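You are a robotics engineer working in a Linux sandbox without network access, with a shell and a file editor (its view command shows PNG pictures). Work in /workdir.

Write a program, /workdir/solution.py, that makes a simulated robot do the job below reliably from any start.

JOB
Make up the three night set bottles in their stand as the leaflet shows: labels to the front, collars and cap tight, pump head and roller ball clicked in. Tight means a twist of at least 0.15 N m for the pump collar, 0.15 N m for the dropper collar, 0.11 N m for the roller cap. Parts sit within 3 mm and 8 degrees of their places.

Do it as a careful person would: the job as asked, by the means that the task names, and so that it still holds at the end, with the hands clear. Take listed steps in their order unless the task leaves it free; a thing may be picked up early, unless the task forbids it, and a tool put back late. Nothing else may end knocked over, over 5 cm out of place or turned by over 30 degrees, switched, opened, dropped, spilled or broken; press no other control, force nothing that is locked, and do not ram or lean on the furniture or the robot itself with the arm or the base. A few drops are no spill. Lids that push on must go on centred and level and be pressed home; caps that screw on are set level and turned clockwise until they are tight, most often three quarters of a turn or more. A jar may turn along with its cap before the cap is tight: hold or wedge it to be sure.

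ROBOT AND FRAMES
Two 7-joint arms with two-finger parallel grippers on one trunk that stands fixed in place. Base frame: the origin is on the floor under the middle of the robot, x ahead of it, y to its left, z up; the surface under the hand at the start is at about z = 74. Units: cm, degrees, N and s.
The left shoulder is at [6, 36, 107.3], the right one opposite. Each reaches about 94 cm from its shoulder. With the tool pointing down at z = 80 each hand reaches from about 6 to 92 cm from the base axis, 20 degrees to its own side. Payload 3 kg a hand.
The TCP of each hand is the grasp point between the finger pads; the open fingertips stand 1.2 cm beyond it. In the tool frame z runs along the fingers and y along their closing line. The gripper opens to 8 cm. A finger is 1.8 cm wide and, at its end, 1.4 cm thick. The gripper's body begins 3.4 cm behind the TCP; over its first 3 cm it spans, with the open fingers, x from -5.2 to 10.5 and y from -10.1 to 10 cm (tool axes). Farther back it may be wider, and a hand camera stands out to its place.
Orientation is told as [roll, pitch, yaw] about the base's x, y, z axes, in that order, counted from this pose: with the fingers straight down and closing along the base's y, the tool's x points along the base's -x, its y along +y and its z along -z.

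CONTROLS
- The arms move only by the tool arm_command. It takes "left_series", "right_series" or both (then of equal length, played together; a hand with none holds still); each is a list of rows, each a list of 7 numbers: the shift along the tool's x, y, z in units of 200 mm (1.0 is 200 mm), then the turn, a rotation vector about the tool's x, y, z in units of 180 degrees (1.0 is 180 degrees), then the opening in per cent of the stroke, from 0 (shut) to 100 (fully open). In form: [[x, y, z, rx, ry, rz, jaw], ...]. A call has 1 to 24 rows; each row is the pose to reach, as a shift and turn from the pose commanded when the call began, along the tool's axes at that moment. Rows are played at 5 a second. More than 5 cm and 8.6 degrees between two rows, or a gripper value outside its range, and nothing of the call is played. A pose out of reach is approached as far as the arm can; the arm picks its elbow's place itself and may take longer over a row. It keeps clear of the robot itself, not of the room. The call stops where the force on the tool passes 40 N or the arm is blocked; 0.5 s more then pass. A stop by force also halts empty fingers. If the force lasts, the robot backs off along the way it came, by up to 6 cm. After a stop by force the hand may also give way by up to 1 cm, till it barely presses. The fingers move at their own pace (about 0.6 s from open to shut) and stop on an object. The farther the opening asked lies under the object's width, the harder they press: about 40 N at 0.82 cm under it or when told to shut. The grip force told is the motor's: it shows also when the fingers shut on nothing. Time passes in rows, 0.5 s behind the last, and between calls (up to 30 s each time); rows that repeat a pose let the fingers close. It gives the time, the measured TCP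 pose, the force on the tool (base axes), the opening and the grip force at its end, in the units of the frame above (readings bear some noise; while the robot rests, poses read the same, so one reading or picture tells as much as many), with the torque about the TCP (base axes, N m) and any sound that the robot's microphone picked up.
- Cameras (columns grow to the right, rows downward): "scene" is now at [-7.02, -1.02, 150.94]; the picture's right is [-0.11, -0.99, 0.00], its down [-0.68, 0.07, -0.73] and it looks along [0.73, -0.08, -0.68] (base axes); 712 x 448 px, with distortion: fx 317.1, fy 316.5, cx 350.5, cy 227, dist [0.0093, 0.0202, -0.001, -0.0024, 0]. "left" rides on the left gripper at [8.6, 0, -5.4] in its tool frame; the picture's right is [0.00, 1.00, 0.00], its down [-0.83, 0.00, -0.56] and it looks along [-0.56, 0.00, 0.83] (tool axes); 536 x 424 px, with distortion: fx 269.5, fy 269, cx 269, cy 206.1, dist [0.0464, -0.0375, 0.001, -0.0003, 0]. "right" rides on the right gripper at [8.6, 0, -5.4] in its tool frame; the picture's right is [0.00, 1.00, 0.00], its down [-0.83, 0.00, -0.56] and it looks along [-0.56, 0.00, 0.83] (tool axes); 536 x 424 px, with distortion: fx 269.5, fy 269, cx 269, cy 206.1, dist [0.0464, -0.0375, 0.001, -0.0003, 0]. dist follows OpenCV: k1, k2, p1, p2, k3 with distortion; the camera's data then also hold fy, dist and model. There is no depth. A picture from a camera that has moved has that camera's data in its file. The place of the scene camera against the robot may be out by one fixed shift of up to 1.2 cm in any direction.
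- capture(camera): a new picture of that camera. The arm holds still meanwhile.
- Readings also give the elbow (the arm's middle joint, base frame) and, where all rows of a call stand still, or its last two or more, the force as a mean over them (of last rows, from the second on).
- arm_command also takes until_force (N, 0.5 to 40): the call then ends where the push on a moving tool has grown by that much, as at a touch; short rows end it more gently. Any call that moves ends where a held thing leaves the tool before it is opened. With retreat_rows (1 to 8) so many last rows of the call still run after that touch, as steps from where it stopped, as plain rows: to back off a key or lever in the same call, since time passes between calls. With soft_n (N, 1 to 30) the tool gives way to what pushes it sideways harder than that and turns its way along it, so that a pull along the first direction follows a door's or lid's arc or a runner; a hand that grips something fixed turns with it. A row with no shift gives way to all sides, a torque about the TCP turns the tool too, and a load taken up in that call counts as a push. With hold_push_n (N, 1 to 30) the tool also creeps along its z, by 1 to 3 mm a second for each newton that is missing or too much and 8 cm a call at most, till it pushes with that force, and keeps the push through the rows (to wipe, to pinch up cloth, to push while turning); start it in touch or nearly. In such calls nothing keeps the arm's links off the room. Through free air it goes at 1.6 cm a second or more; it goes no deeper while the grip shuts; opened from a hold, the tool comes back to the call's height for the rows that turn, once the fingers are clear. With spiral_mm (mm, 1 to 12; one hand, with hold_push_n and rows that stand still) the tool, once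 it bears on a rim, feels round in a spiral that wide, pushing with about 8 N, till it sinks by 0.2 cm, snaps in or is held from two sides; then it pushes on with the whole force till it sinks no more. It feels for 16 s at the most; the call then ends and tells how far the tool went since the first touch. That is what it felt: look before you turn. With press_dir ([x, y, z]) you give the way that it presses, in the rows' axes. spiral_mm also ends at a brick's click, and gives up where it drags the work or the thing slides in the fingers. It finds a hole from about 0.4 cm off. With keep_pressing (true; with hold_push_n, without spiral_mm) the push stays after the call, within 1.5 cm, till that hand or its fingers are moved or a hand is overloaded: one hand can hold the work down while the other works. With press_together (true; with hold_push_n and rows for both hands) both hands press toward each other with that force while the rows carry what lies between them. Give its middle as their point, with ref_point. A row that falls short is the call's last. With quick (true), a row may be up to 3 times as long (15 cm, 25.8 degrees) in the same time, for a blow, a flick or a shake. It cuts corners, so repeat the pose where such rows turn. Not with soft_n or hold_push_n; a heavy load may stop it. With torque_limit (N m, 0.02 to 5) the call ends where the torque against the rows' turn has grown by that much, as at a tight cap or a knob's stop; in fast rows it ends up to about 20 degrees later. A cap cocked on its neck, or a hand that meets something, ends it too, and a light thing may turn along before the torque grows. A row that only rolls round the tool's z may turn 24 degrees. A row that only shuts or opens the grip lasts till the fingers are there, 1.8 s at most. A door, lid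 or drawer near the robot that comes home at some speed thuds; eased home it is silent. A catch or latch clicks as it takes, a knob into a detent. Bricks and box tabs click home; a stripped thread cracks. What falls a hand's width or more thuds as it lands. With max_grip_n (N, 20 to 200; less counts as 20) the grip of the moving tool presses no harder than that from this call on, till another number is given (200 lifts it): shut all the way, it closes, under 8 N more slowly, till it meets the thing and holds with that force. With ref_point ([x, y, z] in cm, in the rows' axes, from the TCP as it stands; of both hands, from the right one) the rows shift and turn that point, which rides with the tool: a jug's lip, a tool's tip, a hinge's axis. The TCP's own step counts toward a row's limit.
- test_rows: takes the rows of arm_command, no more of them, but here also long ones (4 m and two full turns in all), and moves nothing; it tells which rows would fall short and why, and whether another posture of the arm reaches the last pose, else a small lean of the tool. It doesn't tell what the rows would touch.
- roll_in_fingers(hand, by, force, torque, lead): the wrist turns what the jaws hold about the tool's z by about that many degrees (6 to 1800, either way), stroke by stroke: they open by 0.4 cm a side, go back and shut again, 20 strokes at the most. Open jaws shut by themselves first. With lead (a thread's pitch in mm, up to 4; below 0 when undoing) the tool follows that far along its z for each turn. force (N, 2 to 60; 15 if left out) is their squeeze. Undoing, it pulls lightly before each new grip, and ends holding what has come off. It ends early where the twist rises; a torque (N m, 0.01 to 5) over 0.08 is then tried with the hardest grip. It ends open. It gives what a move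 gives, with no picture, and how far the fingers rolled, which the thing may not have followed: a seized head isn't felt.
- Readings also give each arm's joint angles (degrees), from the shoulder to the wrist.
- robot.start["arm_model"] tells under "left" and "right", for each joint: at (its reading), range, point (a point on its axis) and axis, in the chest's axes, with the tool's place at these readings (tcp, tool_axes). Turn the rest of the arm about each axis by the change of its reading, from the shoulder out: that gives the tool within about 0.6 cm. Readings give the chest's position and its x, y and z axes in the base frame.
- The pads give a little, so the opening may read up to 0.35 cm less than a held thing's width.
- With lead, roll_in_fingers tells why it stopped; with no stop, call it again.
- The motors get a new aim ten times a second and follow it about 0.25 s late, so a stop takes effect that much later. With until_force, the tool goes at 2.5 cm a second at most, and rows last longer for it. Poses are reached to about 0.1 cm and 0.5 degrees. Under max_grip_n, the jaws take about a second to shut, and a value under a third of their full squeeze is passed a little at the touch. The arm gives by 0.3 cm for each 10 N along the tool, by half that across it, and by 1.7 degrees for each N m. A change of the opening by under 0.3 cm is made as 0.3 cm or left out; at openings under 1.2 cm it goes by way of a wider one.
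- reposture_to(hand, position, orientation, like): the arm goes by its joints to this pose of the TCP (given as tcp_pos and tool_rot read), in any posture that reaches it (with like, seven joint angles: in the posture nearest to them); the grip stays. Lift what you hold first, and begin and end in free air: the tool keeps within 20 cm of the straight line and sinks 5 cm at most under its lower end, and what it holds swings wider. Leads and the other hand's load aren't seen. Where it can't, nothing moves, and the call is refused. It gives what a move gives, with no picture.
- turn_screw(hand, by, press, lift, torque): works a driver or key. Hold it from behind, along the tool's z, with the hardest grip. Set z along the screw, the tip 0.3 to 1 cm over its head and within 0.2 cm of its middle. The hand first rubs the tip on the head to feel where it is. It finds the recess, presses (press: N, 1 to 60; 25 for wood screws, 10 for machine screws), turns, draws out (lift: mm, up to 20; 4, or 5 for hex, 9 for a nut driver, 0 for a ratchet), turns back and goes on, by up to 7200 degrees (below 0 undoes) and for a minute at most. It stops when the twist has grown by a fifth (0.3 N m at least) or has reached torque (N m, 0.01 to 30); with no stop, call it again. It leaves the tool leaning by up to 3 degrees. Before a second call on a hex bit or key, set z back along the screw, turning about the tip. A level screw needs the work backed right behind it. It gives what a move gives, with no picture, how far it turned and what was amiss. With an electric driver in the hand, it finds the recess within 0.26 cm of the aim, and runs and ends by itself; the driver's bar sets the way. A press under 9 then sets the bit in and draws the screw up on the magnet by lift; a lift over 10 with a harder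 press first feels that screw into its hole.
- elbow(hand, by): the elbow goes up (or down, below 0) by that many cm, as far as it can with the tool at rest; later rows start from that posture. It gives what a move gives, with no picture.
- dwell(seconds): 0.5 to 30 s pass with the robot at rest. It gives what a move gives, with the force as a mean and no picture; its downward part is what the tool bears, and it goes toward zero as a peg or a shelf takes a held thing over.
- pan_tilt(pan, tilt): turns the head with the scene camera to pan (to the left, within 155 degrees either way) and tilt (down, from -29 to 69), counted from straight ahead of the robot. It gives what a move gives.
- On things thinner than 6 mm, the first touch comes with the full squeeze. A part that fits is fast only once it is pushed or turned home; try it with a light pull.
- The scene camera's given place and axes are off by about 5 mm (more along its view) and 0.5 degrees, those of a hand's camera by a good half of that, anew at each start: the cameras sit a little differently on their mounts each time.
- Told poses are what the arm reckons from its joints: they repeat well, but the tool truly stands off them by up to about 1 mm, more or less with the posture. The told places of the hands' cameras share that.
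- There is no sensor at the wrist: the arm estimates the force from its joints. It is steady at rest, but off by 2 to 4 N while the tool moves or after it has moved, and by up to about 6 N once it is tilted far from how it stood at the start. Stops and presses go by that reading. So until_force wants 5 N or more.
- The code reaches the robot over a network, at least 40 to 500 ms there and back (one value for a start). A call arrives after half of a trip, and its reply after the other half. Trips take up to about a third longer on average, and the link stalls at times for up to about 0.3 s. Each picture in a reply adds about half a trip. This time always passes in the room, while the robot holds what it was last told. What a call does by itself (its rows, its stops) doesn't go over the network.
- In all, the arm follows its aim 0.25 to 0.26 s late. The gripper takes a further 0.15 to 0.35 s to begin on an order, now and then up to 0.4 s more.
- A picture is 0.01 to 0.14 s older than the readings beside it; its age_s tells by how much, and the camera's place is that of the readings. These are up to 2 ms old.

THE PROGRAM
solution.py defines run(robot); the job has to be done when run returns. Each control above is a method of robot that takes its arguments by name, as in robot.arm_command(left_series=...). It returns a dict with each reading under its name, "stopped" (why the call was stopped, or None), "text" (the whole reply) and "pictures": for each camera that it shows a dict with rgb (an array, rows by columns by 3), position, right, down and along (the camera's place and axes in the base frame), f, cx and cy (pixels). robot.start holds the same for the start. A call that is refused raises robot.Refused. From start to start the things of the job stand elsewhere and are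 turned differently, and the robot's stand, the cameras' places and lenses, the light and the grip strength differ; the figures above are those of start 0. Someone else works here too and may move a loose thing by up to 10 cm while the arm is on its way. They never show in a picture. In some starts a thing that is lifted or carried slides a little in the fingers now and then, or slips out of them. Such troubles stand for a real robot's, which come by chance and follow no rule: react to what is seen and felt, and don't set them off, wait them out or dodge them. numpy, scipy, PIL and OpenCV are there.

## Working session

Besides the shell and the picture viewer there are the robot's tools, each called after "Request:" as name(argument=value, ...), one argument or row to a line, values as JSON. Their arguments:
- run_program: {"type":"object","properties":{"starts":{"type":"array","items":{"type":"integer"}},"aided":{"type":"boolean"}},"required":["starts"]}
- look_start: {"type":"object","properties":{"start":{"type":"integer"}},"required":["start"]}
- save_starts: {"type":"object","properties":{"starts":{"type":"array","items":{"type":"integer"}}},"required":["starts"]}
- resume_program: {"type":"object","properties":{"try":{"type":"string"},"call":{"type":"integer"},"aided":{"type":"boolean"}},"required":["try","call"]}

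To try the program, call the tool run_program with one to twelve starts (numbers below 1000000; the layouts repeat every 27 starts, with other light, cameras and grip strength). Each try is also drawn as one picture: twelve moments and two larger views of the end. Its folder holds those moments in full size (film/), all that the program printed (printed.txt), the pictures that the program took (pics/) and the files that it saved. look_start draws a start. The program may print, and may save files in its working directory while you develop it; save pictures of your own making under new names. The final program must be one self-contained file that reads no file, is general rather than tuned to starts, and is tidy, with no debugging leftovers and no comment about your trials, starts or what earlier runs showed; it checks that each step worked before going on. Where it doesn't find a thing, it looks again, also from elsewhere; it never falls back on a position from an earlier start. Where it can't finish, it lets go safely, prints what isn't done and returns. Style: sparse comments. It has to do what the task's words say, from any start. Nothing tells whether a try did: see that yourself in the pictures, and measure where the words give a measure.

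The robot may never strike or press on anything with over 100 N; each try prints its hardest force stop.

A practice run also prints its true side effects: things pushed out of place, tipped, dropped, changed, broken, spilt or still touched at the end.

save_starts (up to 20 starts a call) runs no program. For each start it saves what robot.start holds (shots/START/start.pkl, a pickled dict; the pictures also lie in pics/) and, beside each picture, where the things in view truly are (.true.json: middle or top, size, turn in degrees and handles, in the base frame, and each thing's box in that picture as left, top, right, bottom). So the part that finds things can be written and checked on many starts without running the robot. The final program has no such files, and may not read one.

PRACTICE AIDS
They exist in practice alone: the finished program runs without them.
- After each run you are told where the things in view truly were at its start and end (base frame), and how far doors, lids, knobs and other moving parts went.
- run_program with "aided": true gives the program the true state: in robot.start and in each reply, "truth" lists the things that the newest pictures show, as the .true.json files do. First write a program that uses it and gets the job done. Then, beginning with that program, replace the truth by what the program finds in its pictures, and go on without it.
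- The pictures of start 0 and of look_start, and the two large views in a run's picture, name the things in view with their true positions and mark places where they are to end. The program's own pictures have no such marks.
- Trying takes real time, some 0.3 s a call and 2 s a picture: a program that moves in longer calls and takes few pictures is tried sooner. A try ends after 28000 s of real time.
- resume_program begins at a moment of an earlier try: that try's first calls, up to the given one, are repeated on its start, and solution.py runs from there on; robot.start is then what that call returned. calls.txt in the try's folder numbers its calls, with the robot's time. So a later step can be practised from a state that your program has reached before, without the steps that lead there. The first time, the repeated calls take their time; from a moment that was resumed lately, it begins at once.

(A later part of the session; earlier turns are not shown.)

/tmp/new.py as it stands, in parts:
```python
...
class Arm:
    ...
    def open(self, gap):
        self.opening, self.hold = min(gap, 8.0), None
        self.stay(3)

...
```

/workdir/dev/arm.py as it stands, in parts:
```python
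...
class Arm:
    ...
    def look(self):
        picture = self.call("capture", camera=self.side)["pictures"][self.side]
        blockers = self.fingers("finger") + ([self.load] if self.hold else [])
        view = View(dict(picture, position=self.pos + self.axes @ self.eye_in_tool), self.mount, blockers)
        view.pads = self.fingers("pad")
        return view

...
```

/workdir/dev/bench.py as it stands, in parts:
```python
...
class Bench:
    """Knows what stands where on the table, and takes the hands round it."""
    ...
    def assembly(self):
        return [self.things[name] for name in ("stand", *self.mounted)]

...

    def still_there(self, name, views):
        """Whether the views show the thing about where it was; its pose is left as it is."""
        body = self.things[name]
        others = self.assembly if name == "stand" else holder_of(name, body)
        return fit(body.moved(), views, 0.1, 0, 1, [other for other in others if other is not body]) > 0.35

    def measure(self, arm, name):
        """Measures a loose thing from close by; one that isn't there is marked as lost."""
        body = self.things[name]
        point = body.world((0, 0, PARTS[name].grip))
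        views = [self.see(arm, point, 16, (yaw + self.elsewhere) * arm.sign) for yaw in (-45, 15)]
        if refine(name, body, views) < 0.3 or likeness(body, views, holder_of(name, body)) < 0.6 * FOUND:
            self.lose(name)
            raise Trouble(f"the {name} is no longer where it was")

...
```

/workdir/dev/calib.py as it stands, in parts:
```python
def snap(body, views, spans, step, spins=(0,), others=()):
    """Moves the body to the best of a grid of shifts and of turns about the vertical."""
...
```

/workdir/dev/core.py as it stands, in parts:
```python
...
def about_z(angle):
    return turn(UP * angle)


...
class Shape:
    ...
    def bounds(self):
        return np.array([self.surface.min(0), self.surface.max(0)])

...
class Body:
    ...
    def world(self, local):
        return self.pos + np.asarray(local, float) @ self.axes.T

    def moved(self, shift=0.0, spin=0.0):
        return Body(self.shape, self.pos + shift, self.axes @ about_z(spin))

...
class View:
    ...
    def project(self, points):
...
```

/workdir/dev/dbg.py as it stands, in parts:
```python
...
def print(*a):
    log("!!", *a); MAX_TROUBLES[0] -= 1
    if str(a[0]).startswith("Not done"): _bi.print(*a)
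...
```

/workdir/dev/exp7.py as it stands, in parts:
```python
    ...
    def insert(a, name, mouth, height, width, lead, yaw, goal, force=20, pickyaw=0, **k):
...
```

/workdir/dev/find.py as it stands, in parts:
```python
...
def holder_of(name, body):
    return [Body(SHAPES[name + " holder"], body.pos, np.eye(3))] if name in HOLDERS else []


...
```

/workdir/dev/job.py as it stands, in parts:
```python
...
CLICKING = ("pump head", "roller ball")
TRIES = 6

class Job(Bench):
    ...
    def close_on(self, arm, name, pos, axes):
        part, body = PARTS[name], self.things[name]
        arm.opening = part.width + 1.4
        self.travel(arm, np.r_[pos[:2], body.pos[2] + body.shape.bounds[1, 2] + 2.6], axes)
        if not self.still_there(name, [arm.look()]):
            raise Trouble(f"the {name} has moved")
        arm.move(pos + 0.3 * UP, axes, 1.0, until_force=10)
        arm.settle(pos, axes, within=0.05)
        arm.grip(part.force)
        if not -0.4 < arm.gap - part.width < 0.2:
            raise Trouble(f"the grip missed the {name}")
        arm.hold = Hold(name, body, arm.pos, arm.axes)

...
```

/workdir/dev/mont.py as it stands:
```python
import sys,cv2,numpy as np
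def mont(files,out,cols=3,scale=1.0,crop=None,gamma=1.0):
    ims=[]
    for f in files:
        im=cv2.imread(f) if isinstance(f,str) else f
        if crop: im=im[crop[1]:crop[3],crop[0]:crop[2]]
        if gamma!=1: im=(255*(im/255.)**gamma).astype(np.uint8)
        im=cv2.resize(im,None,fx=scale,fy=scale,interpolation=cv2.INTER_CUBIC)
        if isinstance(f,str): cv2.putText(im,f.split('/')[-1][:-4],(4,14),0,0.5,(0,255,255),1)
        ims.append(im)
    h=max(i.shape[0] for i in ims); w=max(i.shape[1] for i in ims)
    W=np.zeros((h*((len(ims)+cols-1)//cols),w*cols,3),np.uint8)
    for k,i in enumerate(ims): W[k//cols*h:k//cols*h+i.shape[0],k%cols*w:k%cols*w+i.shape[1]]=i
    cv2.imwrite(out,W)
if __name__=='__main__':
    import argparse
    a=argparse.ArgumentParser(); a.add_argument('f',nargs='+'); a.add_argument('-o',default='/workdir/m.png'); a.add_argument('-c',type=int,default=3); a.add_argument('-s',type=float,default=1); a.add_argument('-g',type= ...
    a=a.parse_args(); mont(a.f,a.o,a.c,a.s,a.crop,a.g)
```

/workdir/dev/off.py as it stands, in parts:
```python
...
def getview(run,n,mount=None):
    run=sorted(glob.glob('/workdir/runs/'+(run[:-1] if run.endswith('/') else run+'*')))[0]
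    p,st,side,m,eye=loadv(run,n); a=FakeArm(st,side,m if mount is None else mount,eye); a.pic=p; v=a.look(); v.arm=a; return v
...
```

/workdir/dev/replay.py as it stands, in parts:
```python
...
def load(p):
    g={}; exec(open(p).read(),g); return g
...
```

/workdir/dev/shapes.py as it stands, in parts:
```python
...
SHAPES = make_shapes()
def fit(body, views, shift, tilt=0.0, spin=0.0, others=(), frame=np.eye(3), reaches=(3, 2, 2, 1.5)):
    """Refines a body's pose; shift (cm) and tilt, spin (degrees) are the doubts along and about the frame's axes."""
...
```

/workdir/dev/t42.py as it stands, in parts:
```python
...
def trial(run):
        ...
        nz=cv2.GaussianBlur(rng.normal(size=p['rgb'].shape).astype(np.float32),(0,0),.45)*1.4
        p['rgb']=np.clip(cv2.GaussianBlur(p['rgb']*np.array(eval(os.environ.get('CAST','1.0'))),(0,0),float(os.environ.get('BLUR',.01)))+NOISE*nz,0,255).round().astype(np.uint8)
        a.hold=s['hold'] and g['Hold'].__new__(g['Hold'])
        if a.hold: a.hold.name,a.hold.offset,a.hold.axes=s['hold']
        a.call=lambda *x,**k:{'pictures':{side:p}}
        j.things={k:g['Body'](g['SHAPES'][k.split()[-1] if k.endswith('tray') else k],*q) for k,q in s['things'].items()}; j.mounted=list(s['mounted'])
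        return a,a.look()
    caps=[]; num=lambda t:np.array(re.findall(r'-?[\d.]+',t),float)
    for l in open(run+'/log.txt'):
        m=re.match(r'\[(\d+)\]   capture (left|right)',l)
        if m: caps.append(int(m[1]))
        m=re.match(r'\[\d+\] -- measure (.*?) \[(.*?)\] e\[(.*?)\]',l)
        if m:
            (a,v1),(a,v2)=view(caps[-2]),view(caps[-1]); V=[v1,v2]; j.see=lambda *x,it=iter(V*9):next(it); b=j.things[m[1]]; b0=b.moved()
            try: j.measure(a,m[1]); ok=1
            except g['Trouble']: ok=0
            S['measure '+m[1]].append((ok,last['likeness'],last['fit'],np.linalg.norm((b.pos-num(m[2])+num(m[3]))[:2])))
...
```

View /workdir/runs/094_start102/film.png

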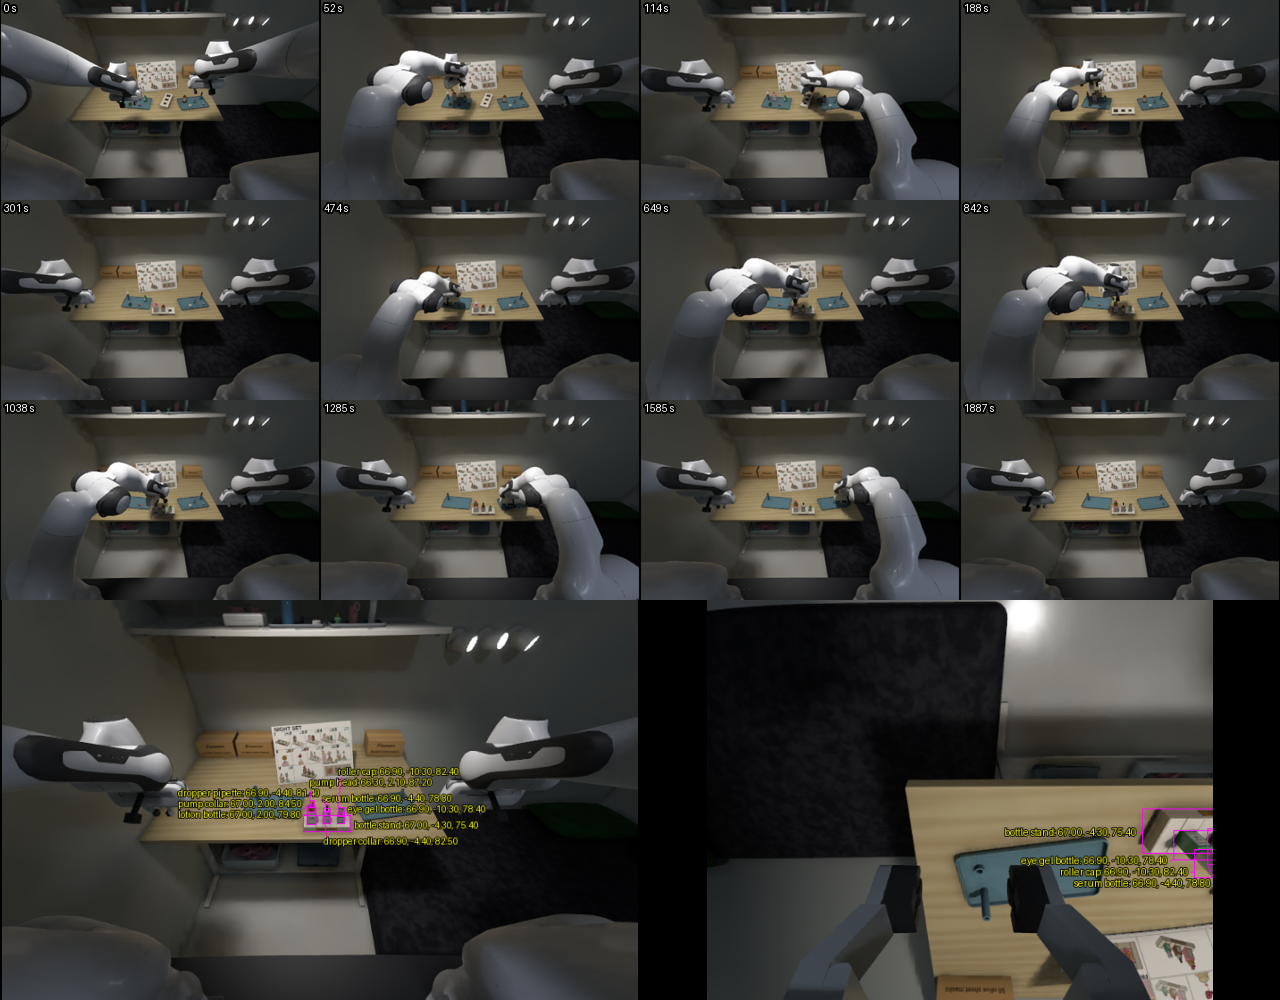

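```bash
cd /workdir; python - <<'EOF'
import glob,cv2,sys
sys.path.insert(0,'dev')
from mont import mont
ims=[]
for n in [93,98]+list(range(102,112)):
    fs=sorted(glob.glob(f'runs/094_start{n}/pics/*_left.png'),key=lambda f:int(f.split('/')[-1].split('_')[0]))
    im=cv2.rotate(cv2.imread(fs[-2]),cv2.ROTATE_180)[130:424,140:500].copy()
    cv2.putText(im,f'{n} #'+fs[-2].split('/')[-1][:-9],(4,14),0,.5,(0,255,255)); ims.append(im)
mont(ims,'m.png',4,1.1,gamma=.7)
EOF
tail -3 runs/094_start111/calls.txt; grep -n "#" solution.py | cut -c1-150; grep -nE "open\(|pickle|truth|import " solution.py | cut -c1-120
```

```text
1168 1735.1 s arm_command
1169 1735.2 s capture
1170 1740.6 s arm_command
18:# Colours as log(R/G), log(B/G): the table's wood as a camera sees it, the others against that wood, with their spreads.
351:# pocket's place along the stand, half width, shoulder, neck radius, bore radius, height, label (half width, foot, top)
355:# outer radius, height, radius of the hole
357:# parts that stand in a holder: its height over the table and its radius
360:# In the leaflet's order: what each part goes on and how high it sits there, how far over that seat it meets it and
361:# a light touch may leave it, and the height, width and force of the grip on it.
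375:# The hand in its tool frame: a finger, counted from its pad's face, and the body with its bracket and camera.
801:# the likeness that counts as found, and a grip's ease that is good enough or stands for none at all
1111:# the height of the grip over a cap's seat while turning: the cap's top has to stay between the pads
1113:# how far a thread turns, how high a loose cap or stem stands, and the twist that counts as tight, with a margin
4:import copy
5:import math
6:from collections import namedtuple
7:from functools import cached_property
8:from itertools import product
10:import numpy as np
11:import cv2
12:from scipy.spatial.transform import Rotation
633:    def open(self, gap):
1228:            arm.open(arm.gap + 1.0)
1389:        arm.open(1.9)
1458:        arm.open(gap)
```

View /workdir/m.png

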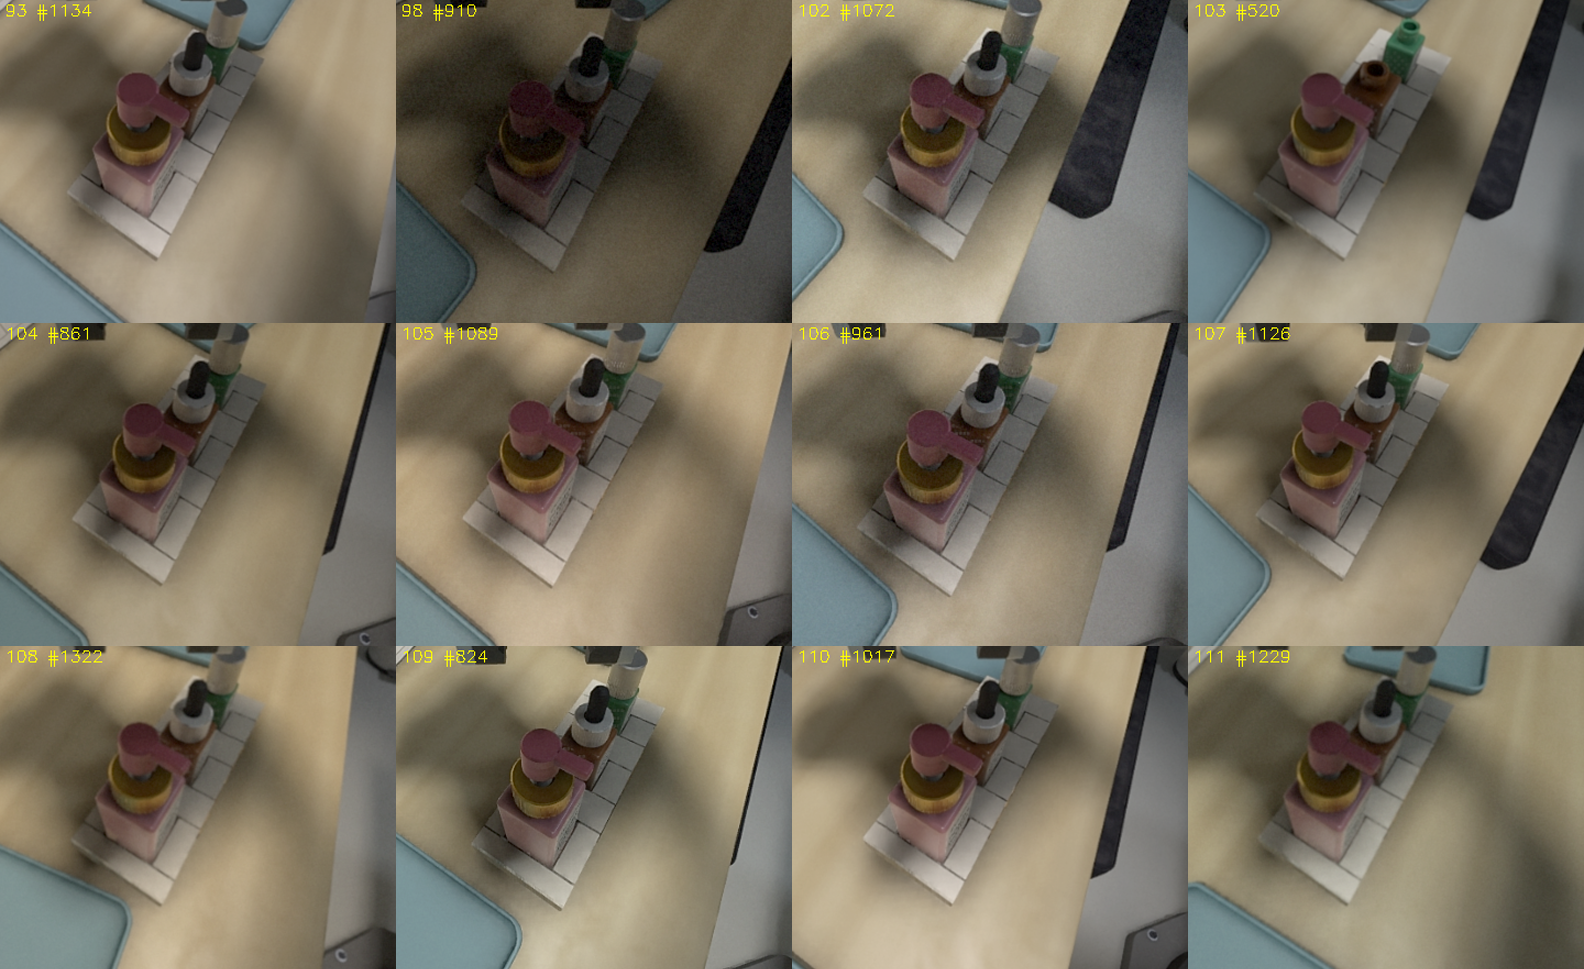

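```bash
cd /workdir; for r in runs/092_start*; do echo "$r: $(tr '\n' ';' < $r/printed.txt | cut -c1-200)"; done; cat > dev/t46.py <<'EOF'
import glob,json,sys,numpy as np,cv2
from mont import mont
# a pre-grip look is the capture right after the two measuring views; list the looks over each part's first place
def pics(n): return sorted(glob.glob(f'/workdir/runs/094_start{n}/pics/*_[lr]*.png'),key=lambda f:int(f.split('/')[-1].split('_')[0]))
for n,p in ((102,(81.9,12.4,79)),(111,(75.2,-24.5,77)),(98,(69.3,17.8,76))):
    out=[]
    for f in pics(n):
        j=json.load(open(f[:-3]+'json')); d=np.array(p)-j['position']; c=np.array([j['right'],j['down'],j['along']])@d
        if np.linalg.norm(d)<19 and abs(c[0]/c[2])<.6 and abs(c[1]/c[2])<.5 and c[2]>0: out.append(f.split('/')[-1][:-4]+'(%.0f)'%np.linalg.norm(d))
    print(n,*out[:24])
print(pics(103)[-2:])
EOF
cd dev; python t46.py
```

```text
runs/092_start100: 
runs/092_start101: the roller cap has moved;the roller cap is no longer where it was;
runs/092_start90: 
runs/092_start91: 
runs/092_start92: the pump collar doesn't find its thread;the pump head has moved;the pump head is no longer where it was;
runs/092_start93: the pump head has moved;the pump head is no longer where it was;the pump head is out of reach;the pump head is out of reach;the pump head is out of reach;the pump head is out of reach;Not done: pump h
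runs/092_start94: 
runs/092_start95: 
runs/092_start96: 
runs/092_start97: 
runs/092_start98: the pump stem is no longer where it was;the pump collar is no longer where it was;the pump collar is no longer where it was;the pump collar is no longer where it was;the pump collar is no longer where
runs/092_start99: 
102 173_left(17) 175_left(17) 177_left(14) 184_left(17) 186_left(17) 189_left(14) 680_left(19) 682_left(17)
111 895_right(17) 922_right(16) 1068_right(18) 1096_right(16) 1098_right(16) 1100_right(12) 1106_right(16) 1108_right(16) 1110_right(12)
98 158_left(17) 537_left(16) 539_left(16) 541_left(12) 549_left(16) 551_left(15)
['/workdir/runs/094_start103/pics/870_right.png', '/workdir/runs/094_start103/pics/872_right.png']
```

```bash
cd /workdir; A=runs/094_start102/pics; B=runs/094_start111/pics; C=runs/094_start98/pics; ls $C | grep png | awk -F_ '$1>535 && $1<600' | tr '\n' ' '; python dev/mont.py $A/175_left.png $A/177_left.png $A/186_left.png $A/189_left.png $B/1098_right.png $B/1100_right.png $B/1108_right.png $B/1110_right.png $C/539_left.png $C/541_left.png $C/551_left.png runs/094_start103/pics/870_right.png -c 4 -s .8 -g .65
```

```text
537_left.png 539_left.png 541_left.png 545_left.png 547_left.png 549_left.png 551_left.png 553_left.png 555_left.png 557_left.png 559_left.png 561_left.png 563_left.png 565_left.png 567_left.png 570_left.png 572_left.png 574_left.png 576_left.png 578_left.png 585_left.png 594_left.png 597_left.png 599_left.png 
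```

View /workdir/m.png

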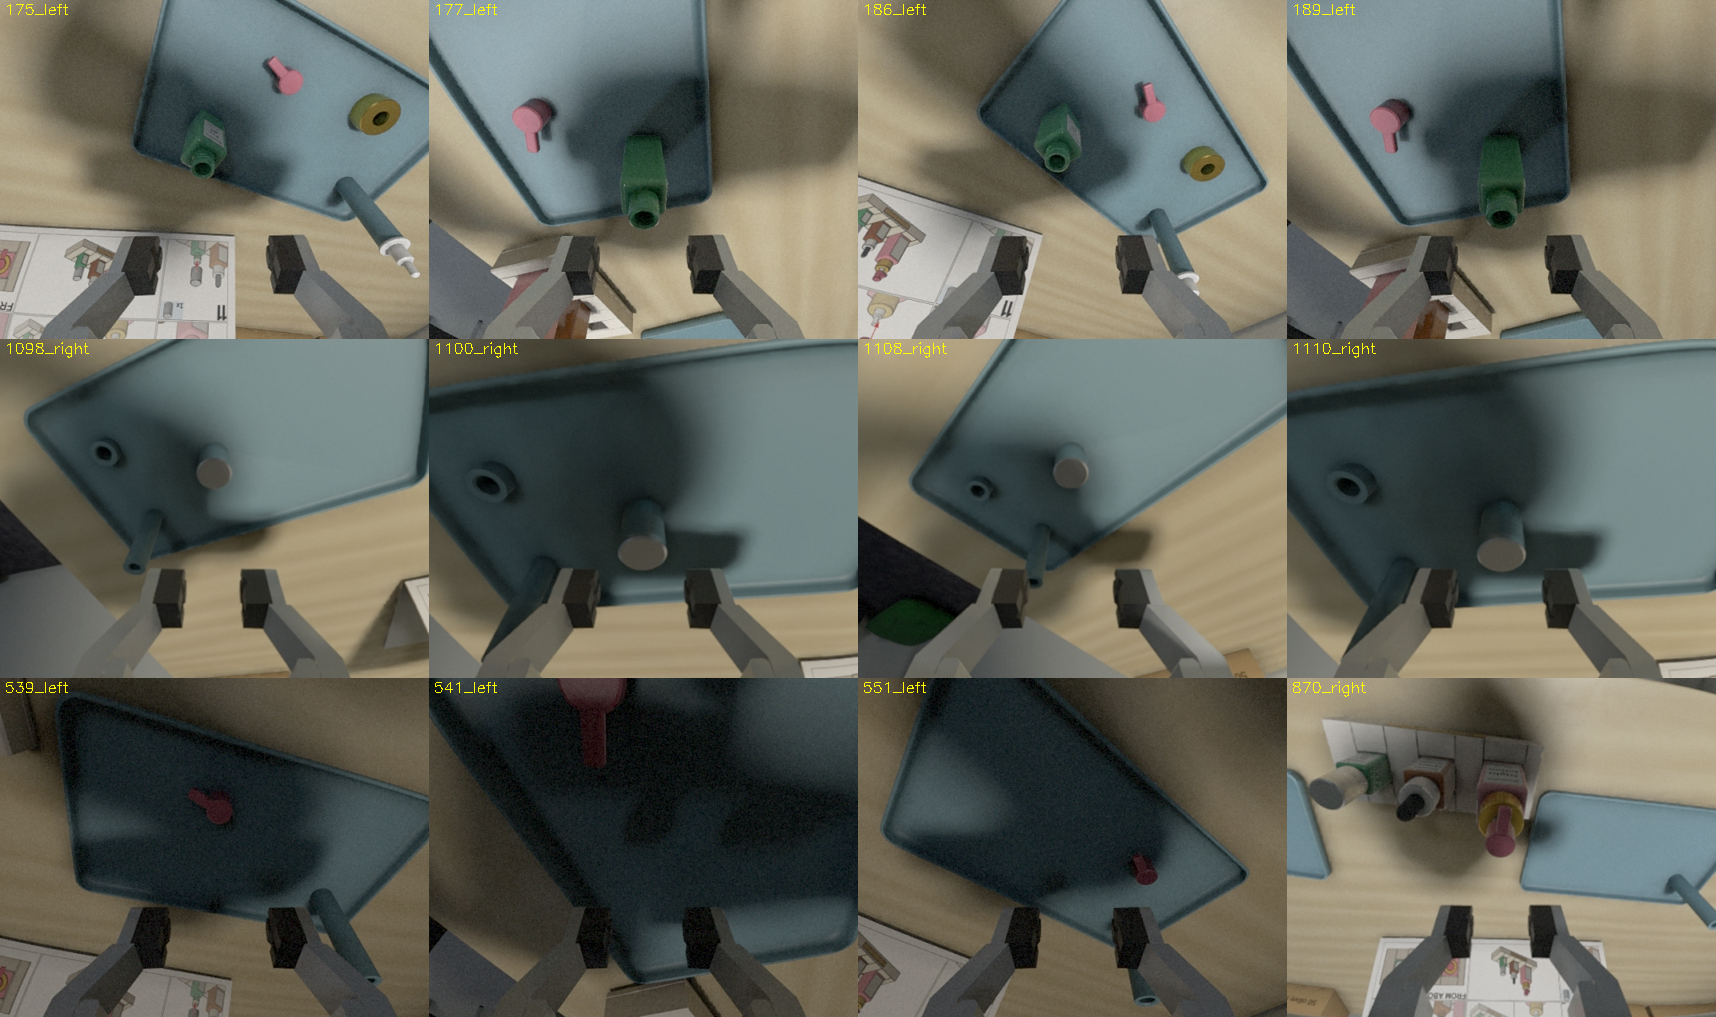

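```bash
cd /workdir/dev; cat > t47.py <<'EOF'
import json,sys,numpy as np,cv2
for b in sys.argv[1:]:
    g={}; exec(open(b).read(),g); out=[]
    for run,n,side,name,p,yaw in (('094_start102',177,'left','eye gel bottle',(81.9,12.4,74.4),-110),('094_start102',189,'left','eye gel bottle',(81.9,12.4,74.4),-110),('094_start111',1100,'right','roller cap',(75.2,-24.5,74.4),0),('094_start111',1110,'right','roller cap',(75.2,-24.5,74.4),0)):
        f=f'/workdir/runs/{run}/pics/{n:03d}_{side}'; pic=json.load(open(f+'.json')); pic['rgb']=cv2.imread(f+'.png')[...,::-1]; v=g['View'](pic,np.zeros(6))
        body=g['Body'](g['SHAPES'][name],p,g['about_z'](yaw)); g['snap'](body,[v],(.9,.9,.6),.1); g['fit'](body,[v],.3,0,2)
        out.append('%.2f/%.2f'%(g['fit'](body,[v],.1,0,1),g['likeness'](body,[v])))
    print(b,*out)
EOF
python t47.py old/sol_092_clean.py ../solution.py
cd ..; echo; grep -h -- "-- still_there" runs/08[4-9]*/log.txt runs/09*/log.txt | sed -E 's/.*still_there (.*) (True|False) fit\[([0-9.]+)\].*/\1,\2,\3/' | python -c "
import sys,collections,numpy as np
d=collections.defaultdict(list)
for l in sys.stdin:
    a=l.strip().split(',')
    if len(a)==3: d[a[0]].append(float(a[2]))
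for k,v in d.items(): print(k,len(v),np.sort(v)[:12])
"; echo; grep -B3 "CALL FAILED.*slipped" runs/0[5-9]*/log.txt | grep -E "slipped|arm_" | sed -E 's/runs\///; s/\/log.txt//; s/ r\[.*//' | cut -c1-130 | tail -48
```

```text
old/sol_092_clean.py 0.72/0.37 0.59/0.32 0.58/0.41 0.62/0.42
../solution.py 0.72/0.37 0.59/0.32 0.59/0.42 0.63/0.42

stand 825 [0.03 0.07 0.08 0.37 0.39 0.4  0.4  0.41 0.41 0.41 0.41 0.42]
lotion bottle 36 [0.63 0.69 0.69 0.69 0.72 0.72 0.74 0.76 0.76 0.78 0.8  0.8 ]
serum bottle 37 [0.7  0.72 0.75 0.75 0.76 0.76 0.78 0.78 0.8  0.8  0.8  0.81]
eye gel bottle 38 [0.41 0.46 0.48 0.49 0.51 0.51 0.54 0.55 0.55 0.55 0.56 0.56]
pump stem 36 [0.42 0.44 0.44 0.44 0.48 0.48 0.51 0.52 0.52 0.52 0.52 0.53]
pump collar 36 [0.   0.01 0.58 0.6  0.61 0.62 0.63 0.64 0.65 0.65 0.67 0.68]
pump head 38 [0.43 0.48 0.51 0.54 0.58 0.59 0.62 0.62 0.63 0.63 0.64 0.64]
pipette 26 [0.84 0.85 0.86 0.86 0.87 0.87 0.87 0.88 0.89 0.9  0.91 0.91]
dropper collar 26 [0.05 0.58 0.65 0.66 0.66 0.66 0.67 0.67 0.67 0.67 0.68 0.69]
roller ball 27 [0.28 0.37 0.51 0.54 0.57 0.57 0.57 0.57 0.58 0.58 0.58 0.6 ]
roller cap 24 [0.07 0.42 0.53 0.53 0.55 0.55 0.56 0.6  0.6  0.6  0.61 0.62]

068_start16-[127]   244s l arm_1  p[70.27  1.18 81.83]
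068_start16:[128]   CALL FAILED arm_command the serum bottle slipped out of the fingers
068_start16-[349]   703s l arm_4 {'max_grip_n': 30} p[77.98 27.87 80.48]
068_start16-[350]   704s l arm_1  p[77.92 27.89 81.41]
068_start16:[351]   CALL FAILED arm_command the serum bottle slipped out of the fingers
080_start3-[110]   207s l arm_4 {'max_grip_n': 30} p[76.01 23.99 79.47]
080_start3-[111]   208s l arm_1  p[75.96 24.   80.43]
080_start3:[112]   CALL FAILED arm_command the eye gel bottle slipped out of the fingers
089_start69-[44]   86s l arm_1  p[73.97  7.47 77.18]
089_start69:[45]   CALL FAILED arm_command the stand slipped out of the fingers
089_start70-[46]   88s l arm_1  p[72.09  3.28 77.34]
089_start70:[47]   CALL FAILED arm_command the stand slipped out of the fingers
089_start73-[46]   94s r arm_1  p[75.07 -3.44 78.34]
089_start73-[47]   95s r arm_3  p[70.13 -2.22 79.78]
089_start73:[48]   CALL FAILED arm_command the stand slipped out of the fingers
089_start75-[453]   888s r arm_6 {'until_force': 10} p[ 84.24 -41.7   82.73]
089_start75-[454]   890s r arm_2  p[ 84.26 -41.68  82.36]
089_start75-[455]   892s r arm_4 {'max_grip_n': 30} p[ 84.26 -41.69  82.31]
089_start75:[456]   CALL FAILED arm_command the pipette slipped out of the fingers
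089_start76-[44]   109s r arm_1  p[74.95 -6.86 77.1 ]
089_start76:[45]   CALL FAILED arm_command the stand slipped out of the fingers
091_start85-[44]   108s r arm_1  p[73.77 -3.   77.03]
091_start85:[45]   CALL FAILED arm_command the stand slipped out of the fingers
091_start88-[107]   198s r arm_1  p[ 81.24 -30.2   81.44]
091_start88-[108]   199s r arm_1  p[ 81.27 -30.18  83.46]
091_start88:[109]   CALL FAILED arm_command the serum bottle slipped out of the fingers
```

```bash
cd /workdir; for f in 094_start102/pics/177_left 094_start102/pics/189_left 094_start111/pics/1100_right 094_start111/pics/1110_right; do python -c "
import json,sys; j=json.load(open('runs/$f.json')); print('$f',j['position'],j['along'],j['right'],j['age_s'])"; done
cd dev; cat > t48.py <<'EOF'
# offsets between the expected and the seen pose in the look before a grip, in debug runs
import re
FILES=['core.py','shapes.py','arm.py','calib.py','find.py','bench.py']
exec(open('/workdir/dev/off.py').read())
import collections; D=collections.defaultdict(list)
for run in sorted(glob.glob('/workdir/runs/09[01]_*')+glob.glob('/workdir/runs/089_*')):
    for l in open(run+'/log.txt'):
        m=re.match(r'\[(\d+)\] -- still_there (.*?) (True|False) fit\[([\d.]+)',l)
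        if not m or m[2]=='stand': continue
        v=getview(run.split('/')[-1]+'/',int(m[1])); name=m[2]; b=Body(SHAPES[name],*v.arm.readings['state']['things'][name]); o=holder_of(name,b)
        c=b.moved(); snap(c,[v],(.3,.3,0),.06,others=o); s=fit(c,[v],.1,0,1,o)
        px=np.linalg.norm(v.project(c.world(c.shape.bounds.mean(0)[None]))-v.project(b.world(b.shape.bounds.mean(0)[None])))
        worst=[]
        for d in ((.2,0,0),(0,.2,0),(-.2,0,0),(0,-.2,0)): worst.append(fit(b.moved(np.array(d)),[v],.1,0,1,o))
        far=[]
        for d in ((1,0,0),(0,1,0),(-2.5,0,0)):
            e=b.moved(np.array(d)); oo=holder_of(name,e); snap(e,[v],(.3,.3,0),.06,others=oo); far.append(fit(e,[v],.1,0,1,oo))
        D[name].append((float(m[4]),s,px,min(worst),max(far)))
for k,a in D.items():
    a=np.array(a); ok=a[:,1]>.3; print(f"{k:15s}{len(a)} plain {np.sort(a[ok,0])[:3]} snapped {np.sort(a[ok,1])[:3]} px {np.percentile(a[ok,2],(50,100))} off2mm {np.percentile(a[ok,3],(0,50))} far {np.percentile(a[ok,4],(50,90,100))} gone {a[~ok,1]}")
EOF
python t48.py
```

```text
094_start102/pics/177_left [84.73, 20.56, 89.54] [-0.1853, -0.5317, -0.8264] [0.9424, -0.3344, 0.0038] 0.019
094_start102/pics/189_left [84.78, 20.52, 89.57] [-0.1869, -0.5298, -0.8273] [0.9403, -0.3403, 0.0054] 0.03
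094_start111/pics/1100_right [66.52, -24.45, 85.44] [0.5647, -0.0035, -0.8253] [0.0048, 1.0, -0.0009] 0.044
094_start111/pics/1110_right [66.43, -24.5, 85.47] [0.5622, -0.0035, -0.827] [0.0018, 1.0, -0.003] 0.017
lotion bottle  24 plain [0.63 0.69 0.72] snapped [0.648 0.677 0.723] px [0.692 2.172] off2mm [0.121 0.576] far [0.361 0.391 0.458] gone []
serum bottle   25 plain [0.7  0.72 0.75] snapped [0.742 0.756 0.768] px [1.247 2.474] off2mm [0.141 0.189] far [0.26  0.332 0.366] gone []
eye gel bottle 25 plain [0.41 0.49 0.51] snapped [0.496 0.496 0.518] px [1.315 2.465] off2mm [0.133 0.198] far [0.239 0.296 0.348] gone []
pump stem      24 plain [0.42 0.44 0.44] snapped [0.436 0.44  0.476] px [1.05  2.664] off2mm [0.114 0.17 ] far [0.194 0.227 0.325] gone []
pump collar    25 plain [0.6  0.61 0.62] snapped [0.564 0.6   0.629] px [1.874 3.777] off2mm [0.099 0.225] far [0.188 0.221 0.258] gone [0.006 0.018]
pump head      32 plain [0.43 0.48 0.51] snapped [0.486 0.503 0.517] px [1.755 4.876] off2mm [0.048 0.127] far [0.278 0.35  0.426] gone []
pipette        20 plain [0.84 0.85 0.86] snapped [0.769 0.848 0.848] px [1.114 2.165] off2mm [0.093 0.15 ] far [0.327 0.41  0.524] gone []
dropper collar 20 plain [0.65 0.66 0.66] snapped [0.616 0.656 0.658] px [1.091 2.428] off2mm [0.141 0.215] far [0.227 0.262 0.281] gone [0.058]
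roller ball    19 plain [0.54 0.57 0.57] snapped [0.524 0.533 0.537] px [1.826 3.008] off2mm [0.227 0.291] far [0.252 0.285 0.293] gone []
roller cap     20 plain [0.42 0.53 0.53] snapped [0.403 0.45  0.486] px [1.719 2.978] off2mm [0.096 0.148] far [0.285 0.319 0.338] gone [0.086]
```

```bash
cd /workdir/dev; python - <<'EOF'
s=open('bench.py').read()
old=s[s.index("    def still_there("):s.index("    def measure(")]
new='''    def still_there(self, name, views, slack=0.0):
        """Whether the views show the thing about where it was; its pose is left as it is."""
        seen = self.things[name].moved()
        others = self.assembly[1:] if name == "stand" else holder_of(name, seen)
        snap(seen, views, (slack, slack, 0), 0.06, others=others)
        return fit(seen, views, 0.1, 0, 1, others) > 0.35

'''
open('bench.py','w').write(s.replace(old,new))
s=open('job.py').read()
s=s.replace("if not self.still_there(name, [arm.look()]):","if not self.still_there(name, [arm.look()], min(0.06 * self.retries, 0.25)):").replace("TRIES = 6","TRIES = 8")
open('job.py','w').write(s)
EOF
./mk.sh; python t33.py | tail -1; diff old/sol_093_clean.py ../solution.py
R="091_start79 091_start85"; python t40.py old/sol_093_clean.py 1 0 $R > /tmp/a.txt & python t40.py ../solution.py 1 0 $R > /tmp/b.txt; wait; diff /tmp/a.txt /tmp/b.txt && echo "first tries unchanged"; grep still /tmp/b.txt
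cat > t49.py <<'EOF'
import re
FILES=['core.py','shapes.py','arm.py','calib.py','find.py','bench.py']
exec(open('/workdir/dev/off.py').read())
A=[]
for run in sorted(glob.glob('/workdir/runs/091_*'))[:6]:
    for l in open(run+'/log.txt'):
        m=re.match(r'\[(\d+)\] -- still_there (.*?) True',l)
        if not m or m[2]=='stand': continue
        v=getview(run.split('/')[-1]+'/',int(m[1])); name=m[2]; b=Body(SHAPES[name],*v.arm.readings['state']['things'][name]); j=Bench.__new__(Bench); row=[]
        for d in (.2,1.0,3):
            j.things={name:b.moved(about_z(37*len(A))@(d,0,0))}; row.append([j.still_there(name,[v],s) for s in (0,.06,.12,.25)])
        A.append(row)
print(len(A),'accepted; rows: off by 2, 10, 30 mm; columns: slack 0, .06, .12, .25\n',np.mean(A,0))
EOF
python t49.py
```

```text
ok 227
1027c1027
<     def still_there(self, name, views):
---
>     def still_there(self, name, views, slack=0.0):
1029,1031c1029,1032
<         body = self.things[name]
<         others = self.assembly if name == "stand" else holder_of(name, body)
<         return fit(body.moved(), views, 0.1, 0, 1, [other for other in others if other is not body]) > 0.35
---
>         seen = self.things[name].moved()
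>         others = self.assembly[1:] if name == "stand" else holder_of(name, seen)
>         snap(seen, views, (slack, slack, 0), 0.06, others=others)
>         return fit(seen, views, 0.1, 0, 1, others) > 0.35
1116c1117
< TRIES = 6
---
> TRIES = 8
1157c1158
<         if not self.still_there(name, [arm.look()]):
---
>         if not self.still_there(name, [arm.look()], min(0.06 * self.retries, 0.25)):
first tries unchanged
still part               ok 22/22 like 0.00/0.00/0.00 fit 0.43/0.66/0.96 err 0.00/0.00
still shifted            ok 20/20 like 0.00/0.00/0.00 fit 0.03/0.11/0.35 err 0.00/0.00
still stand              ok 20/20 like 0.00/0.00/0.00 fit 0.46/0.60/0.80 err 0.00/0.00
65 accepted; rows: off by 2, 10, 30 mm; columns: slack 0, .06, .12, .25
 [[0.723 0.969 1.    1.   ]
 [0.    0.    0.015 0.031]
 [0.    0.    0.    0.   ]]
```

```bash
cd /workdir; cp solution.py dev/old/sol_095_clean.py
```

```text
(no output)
```

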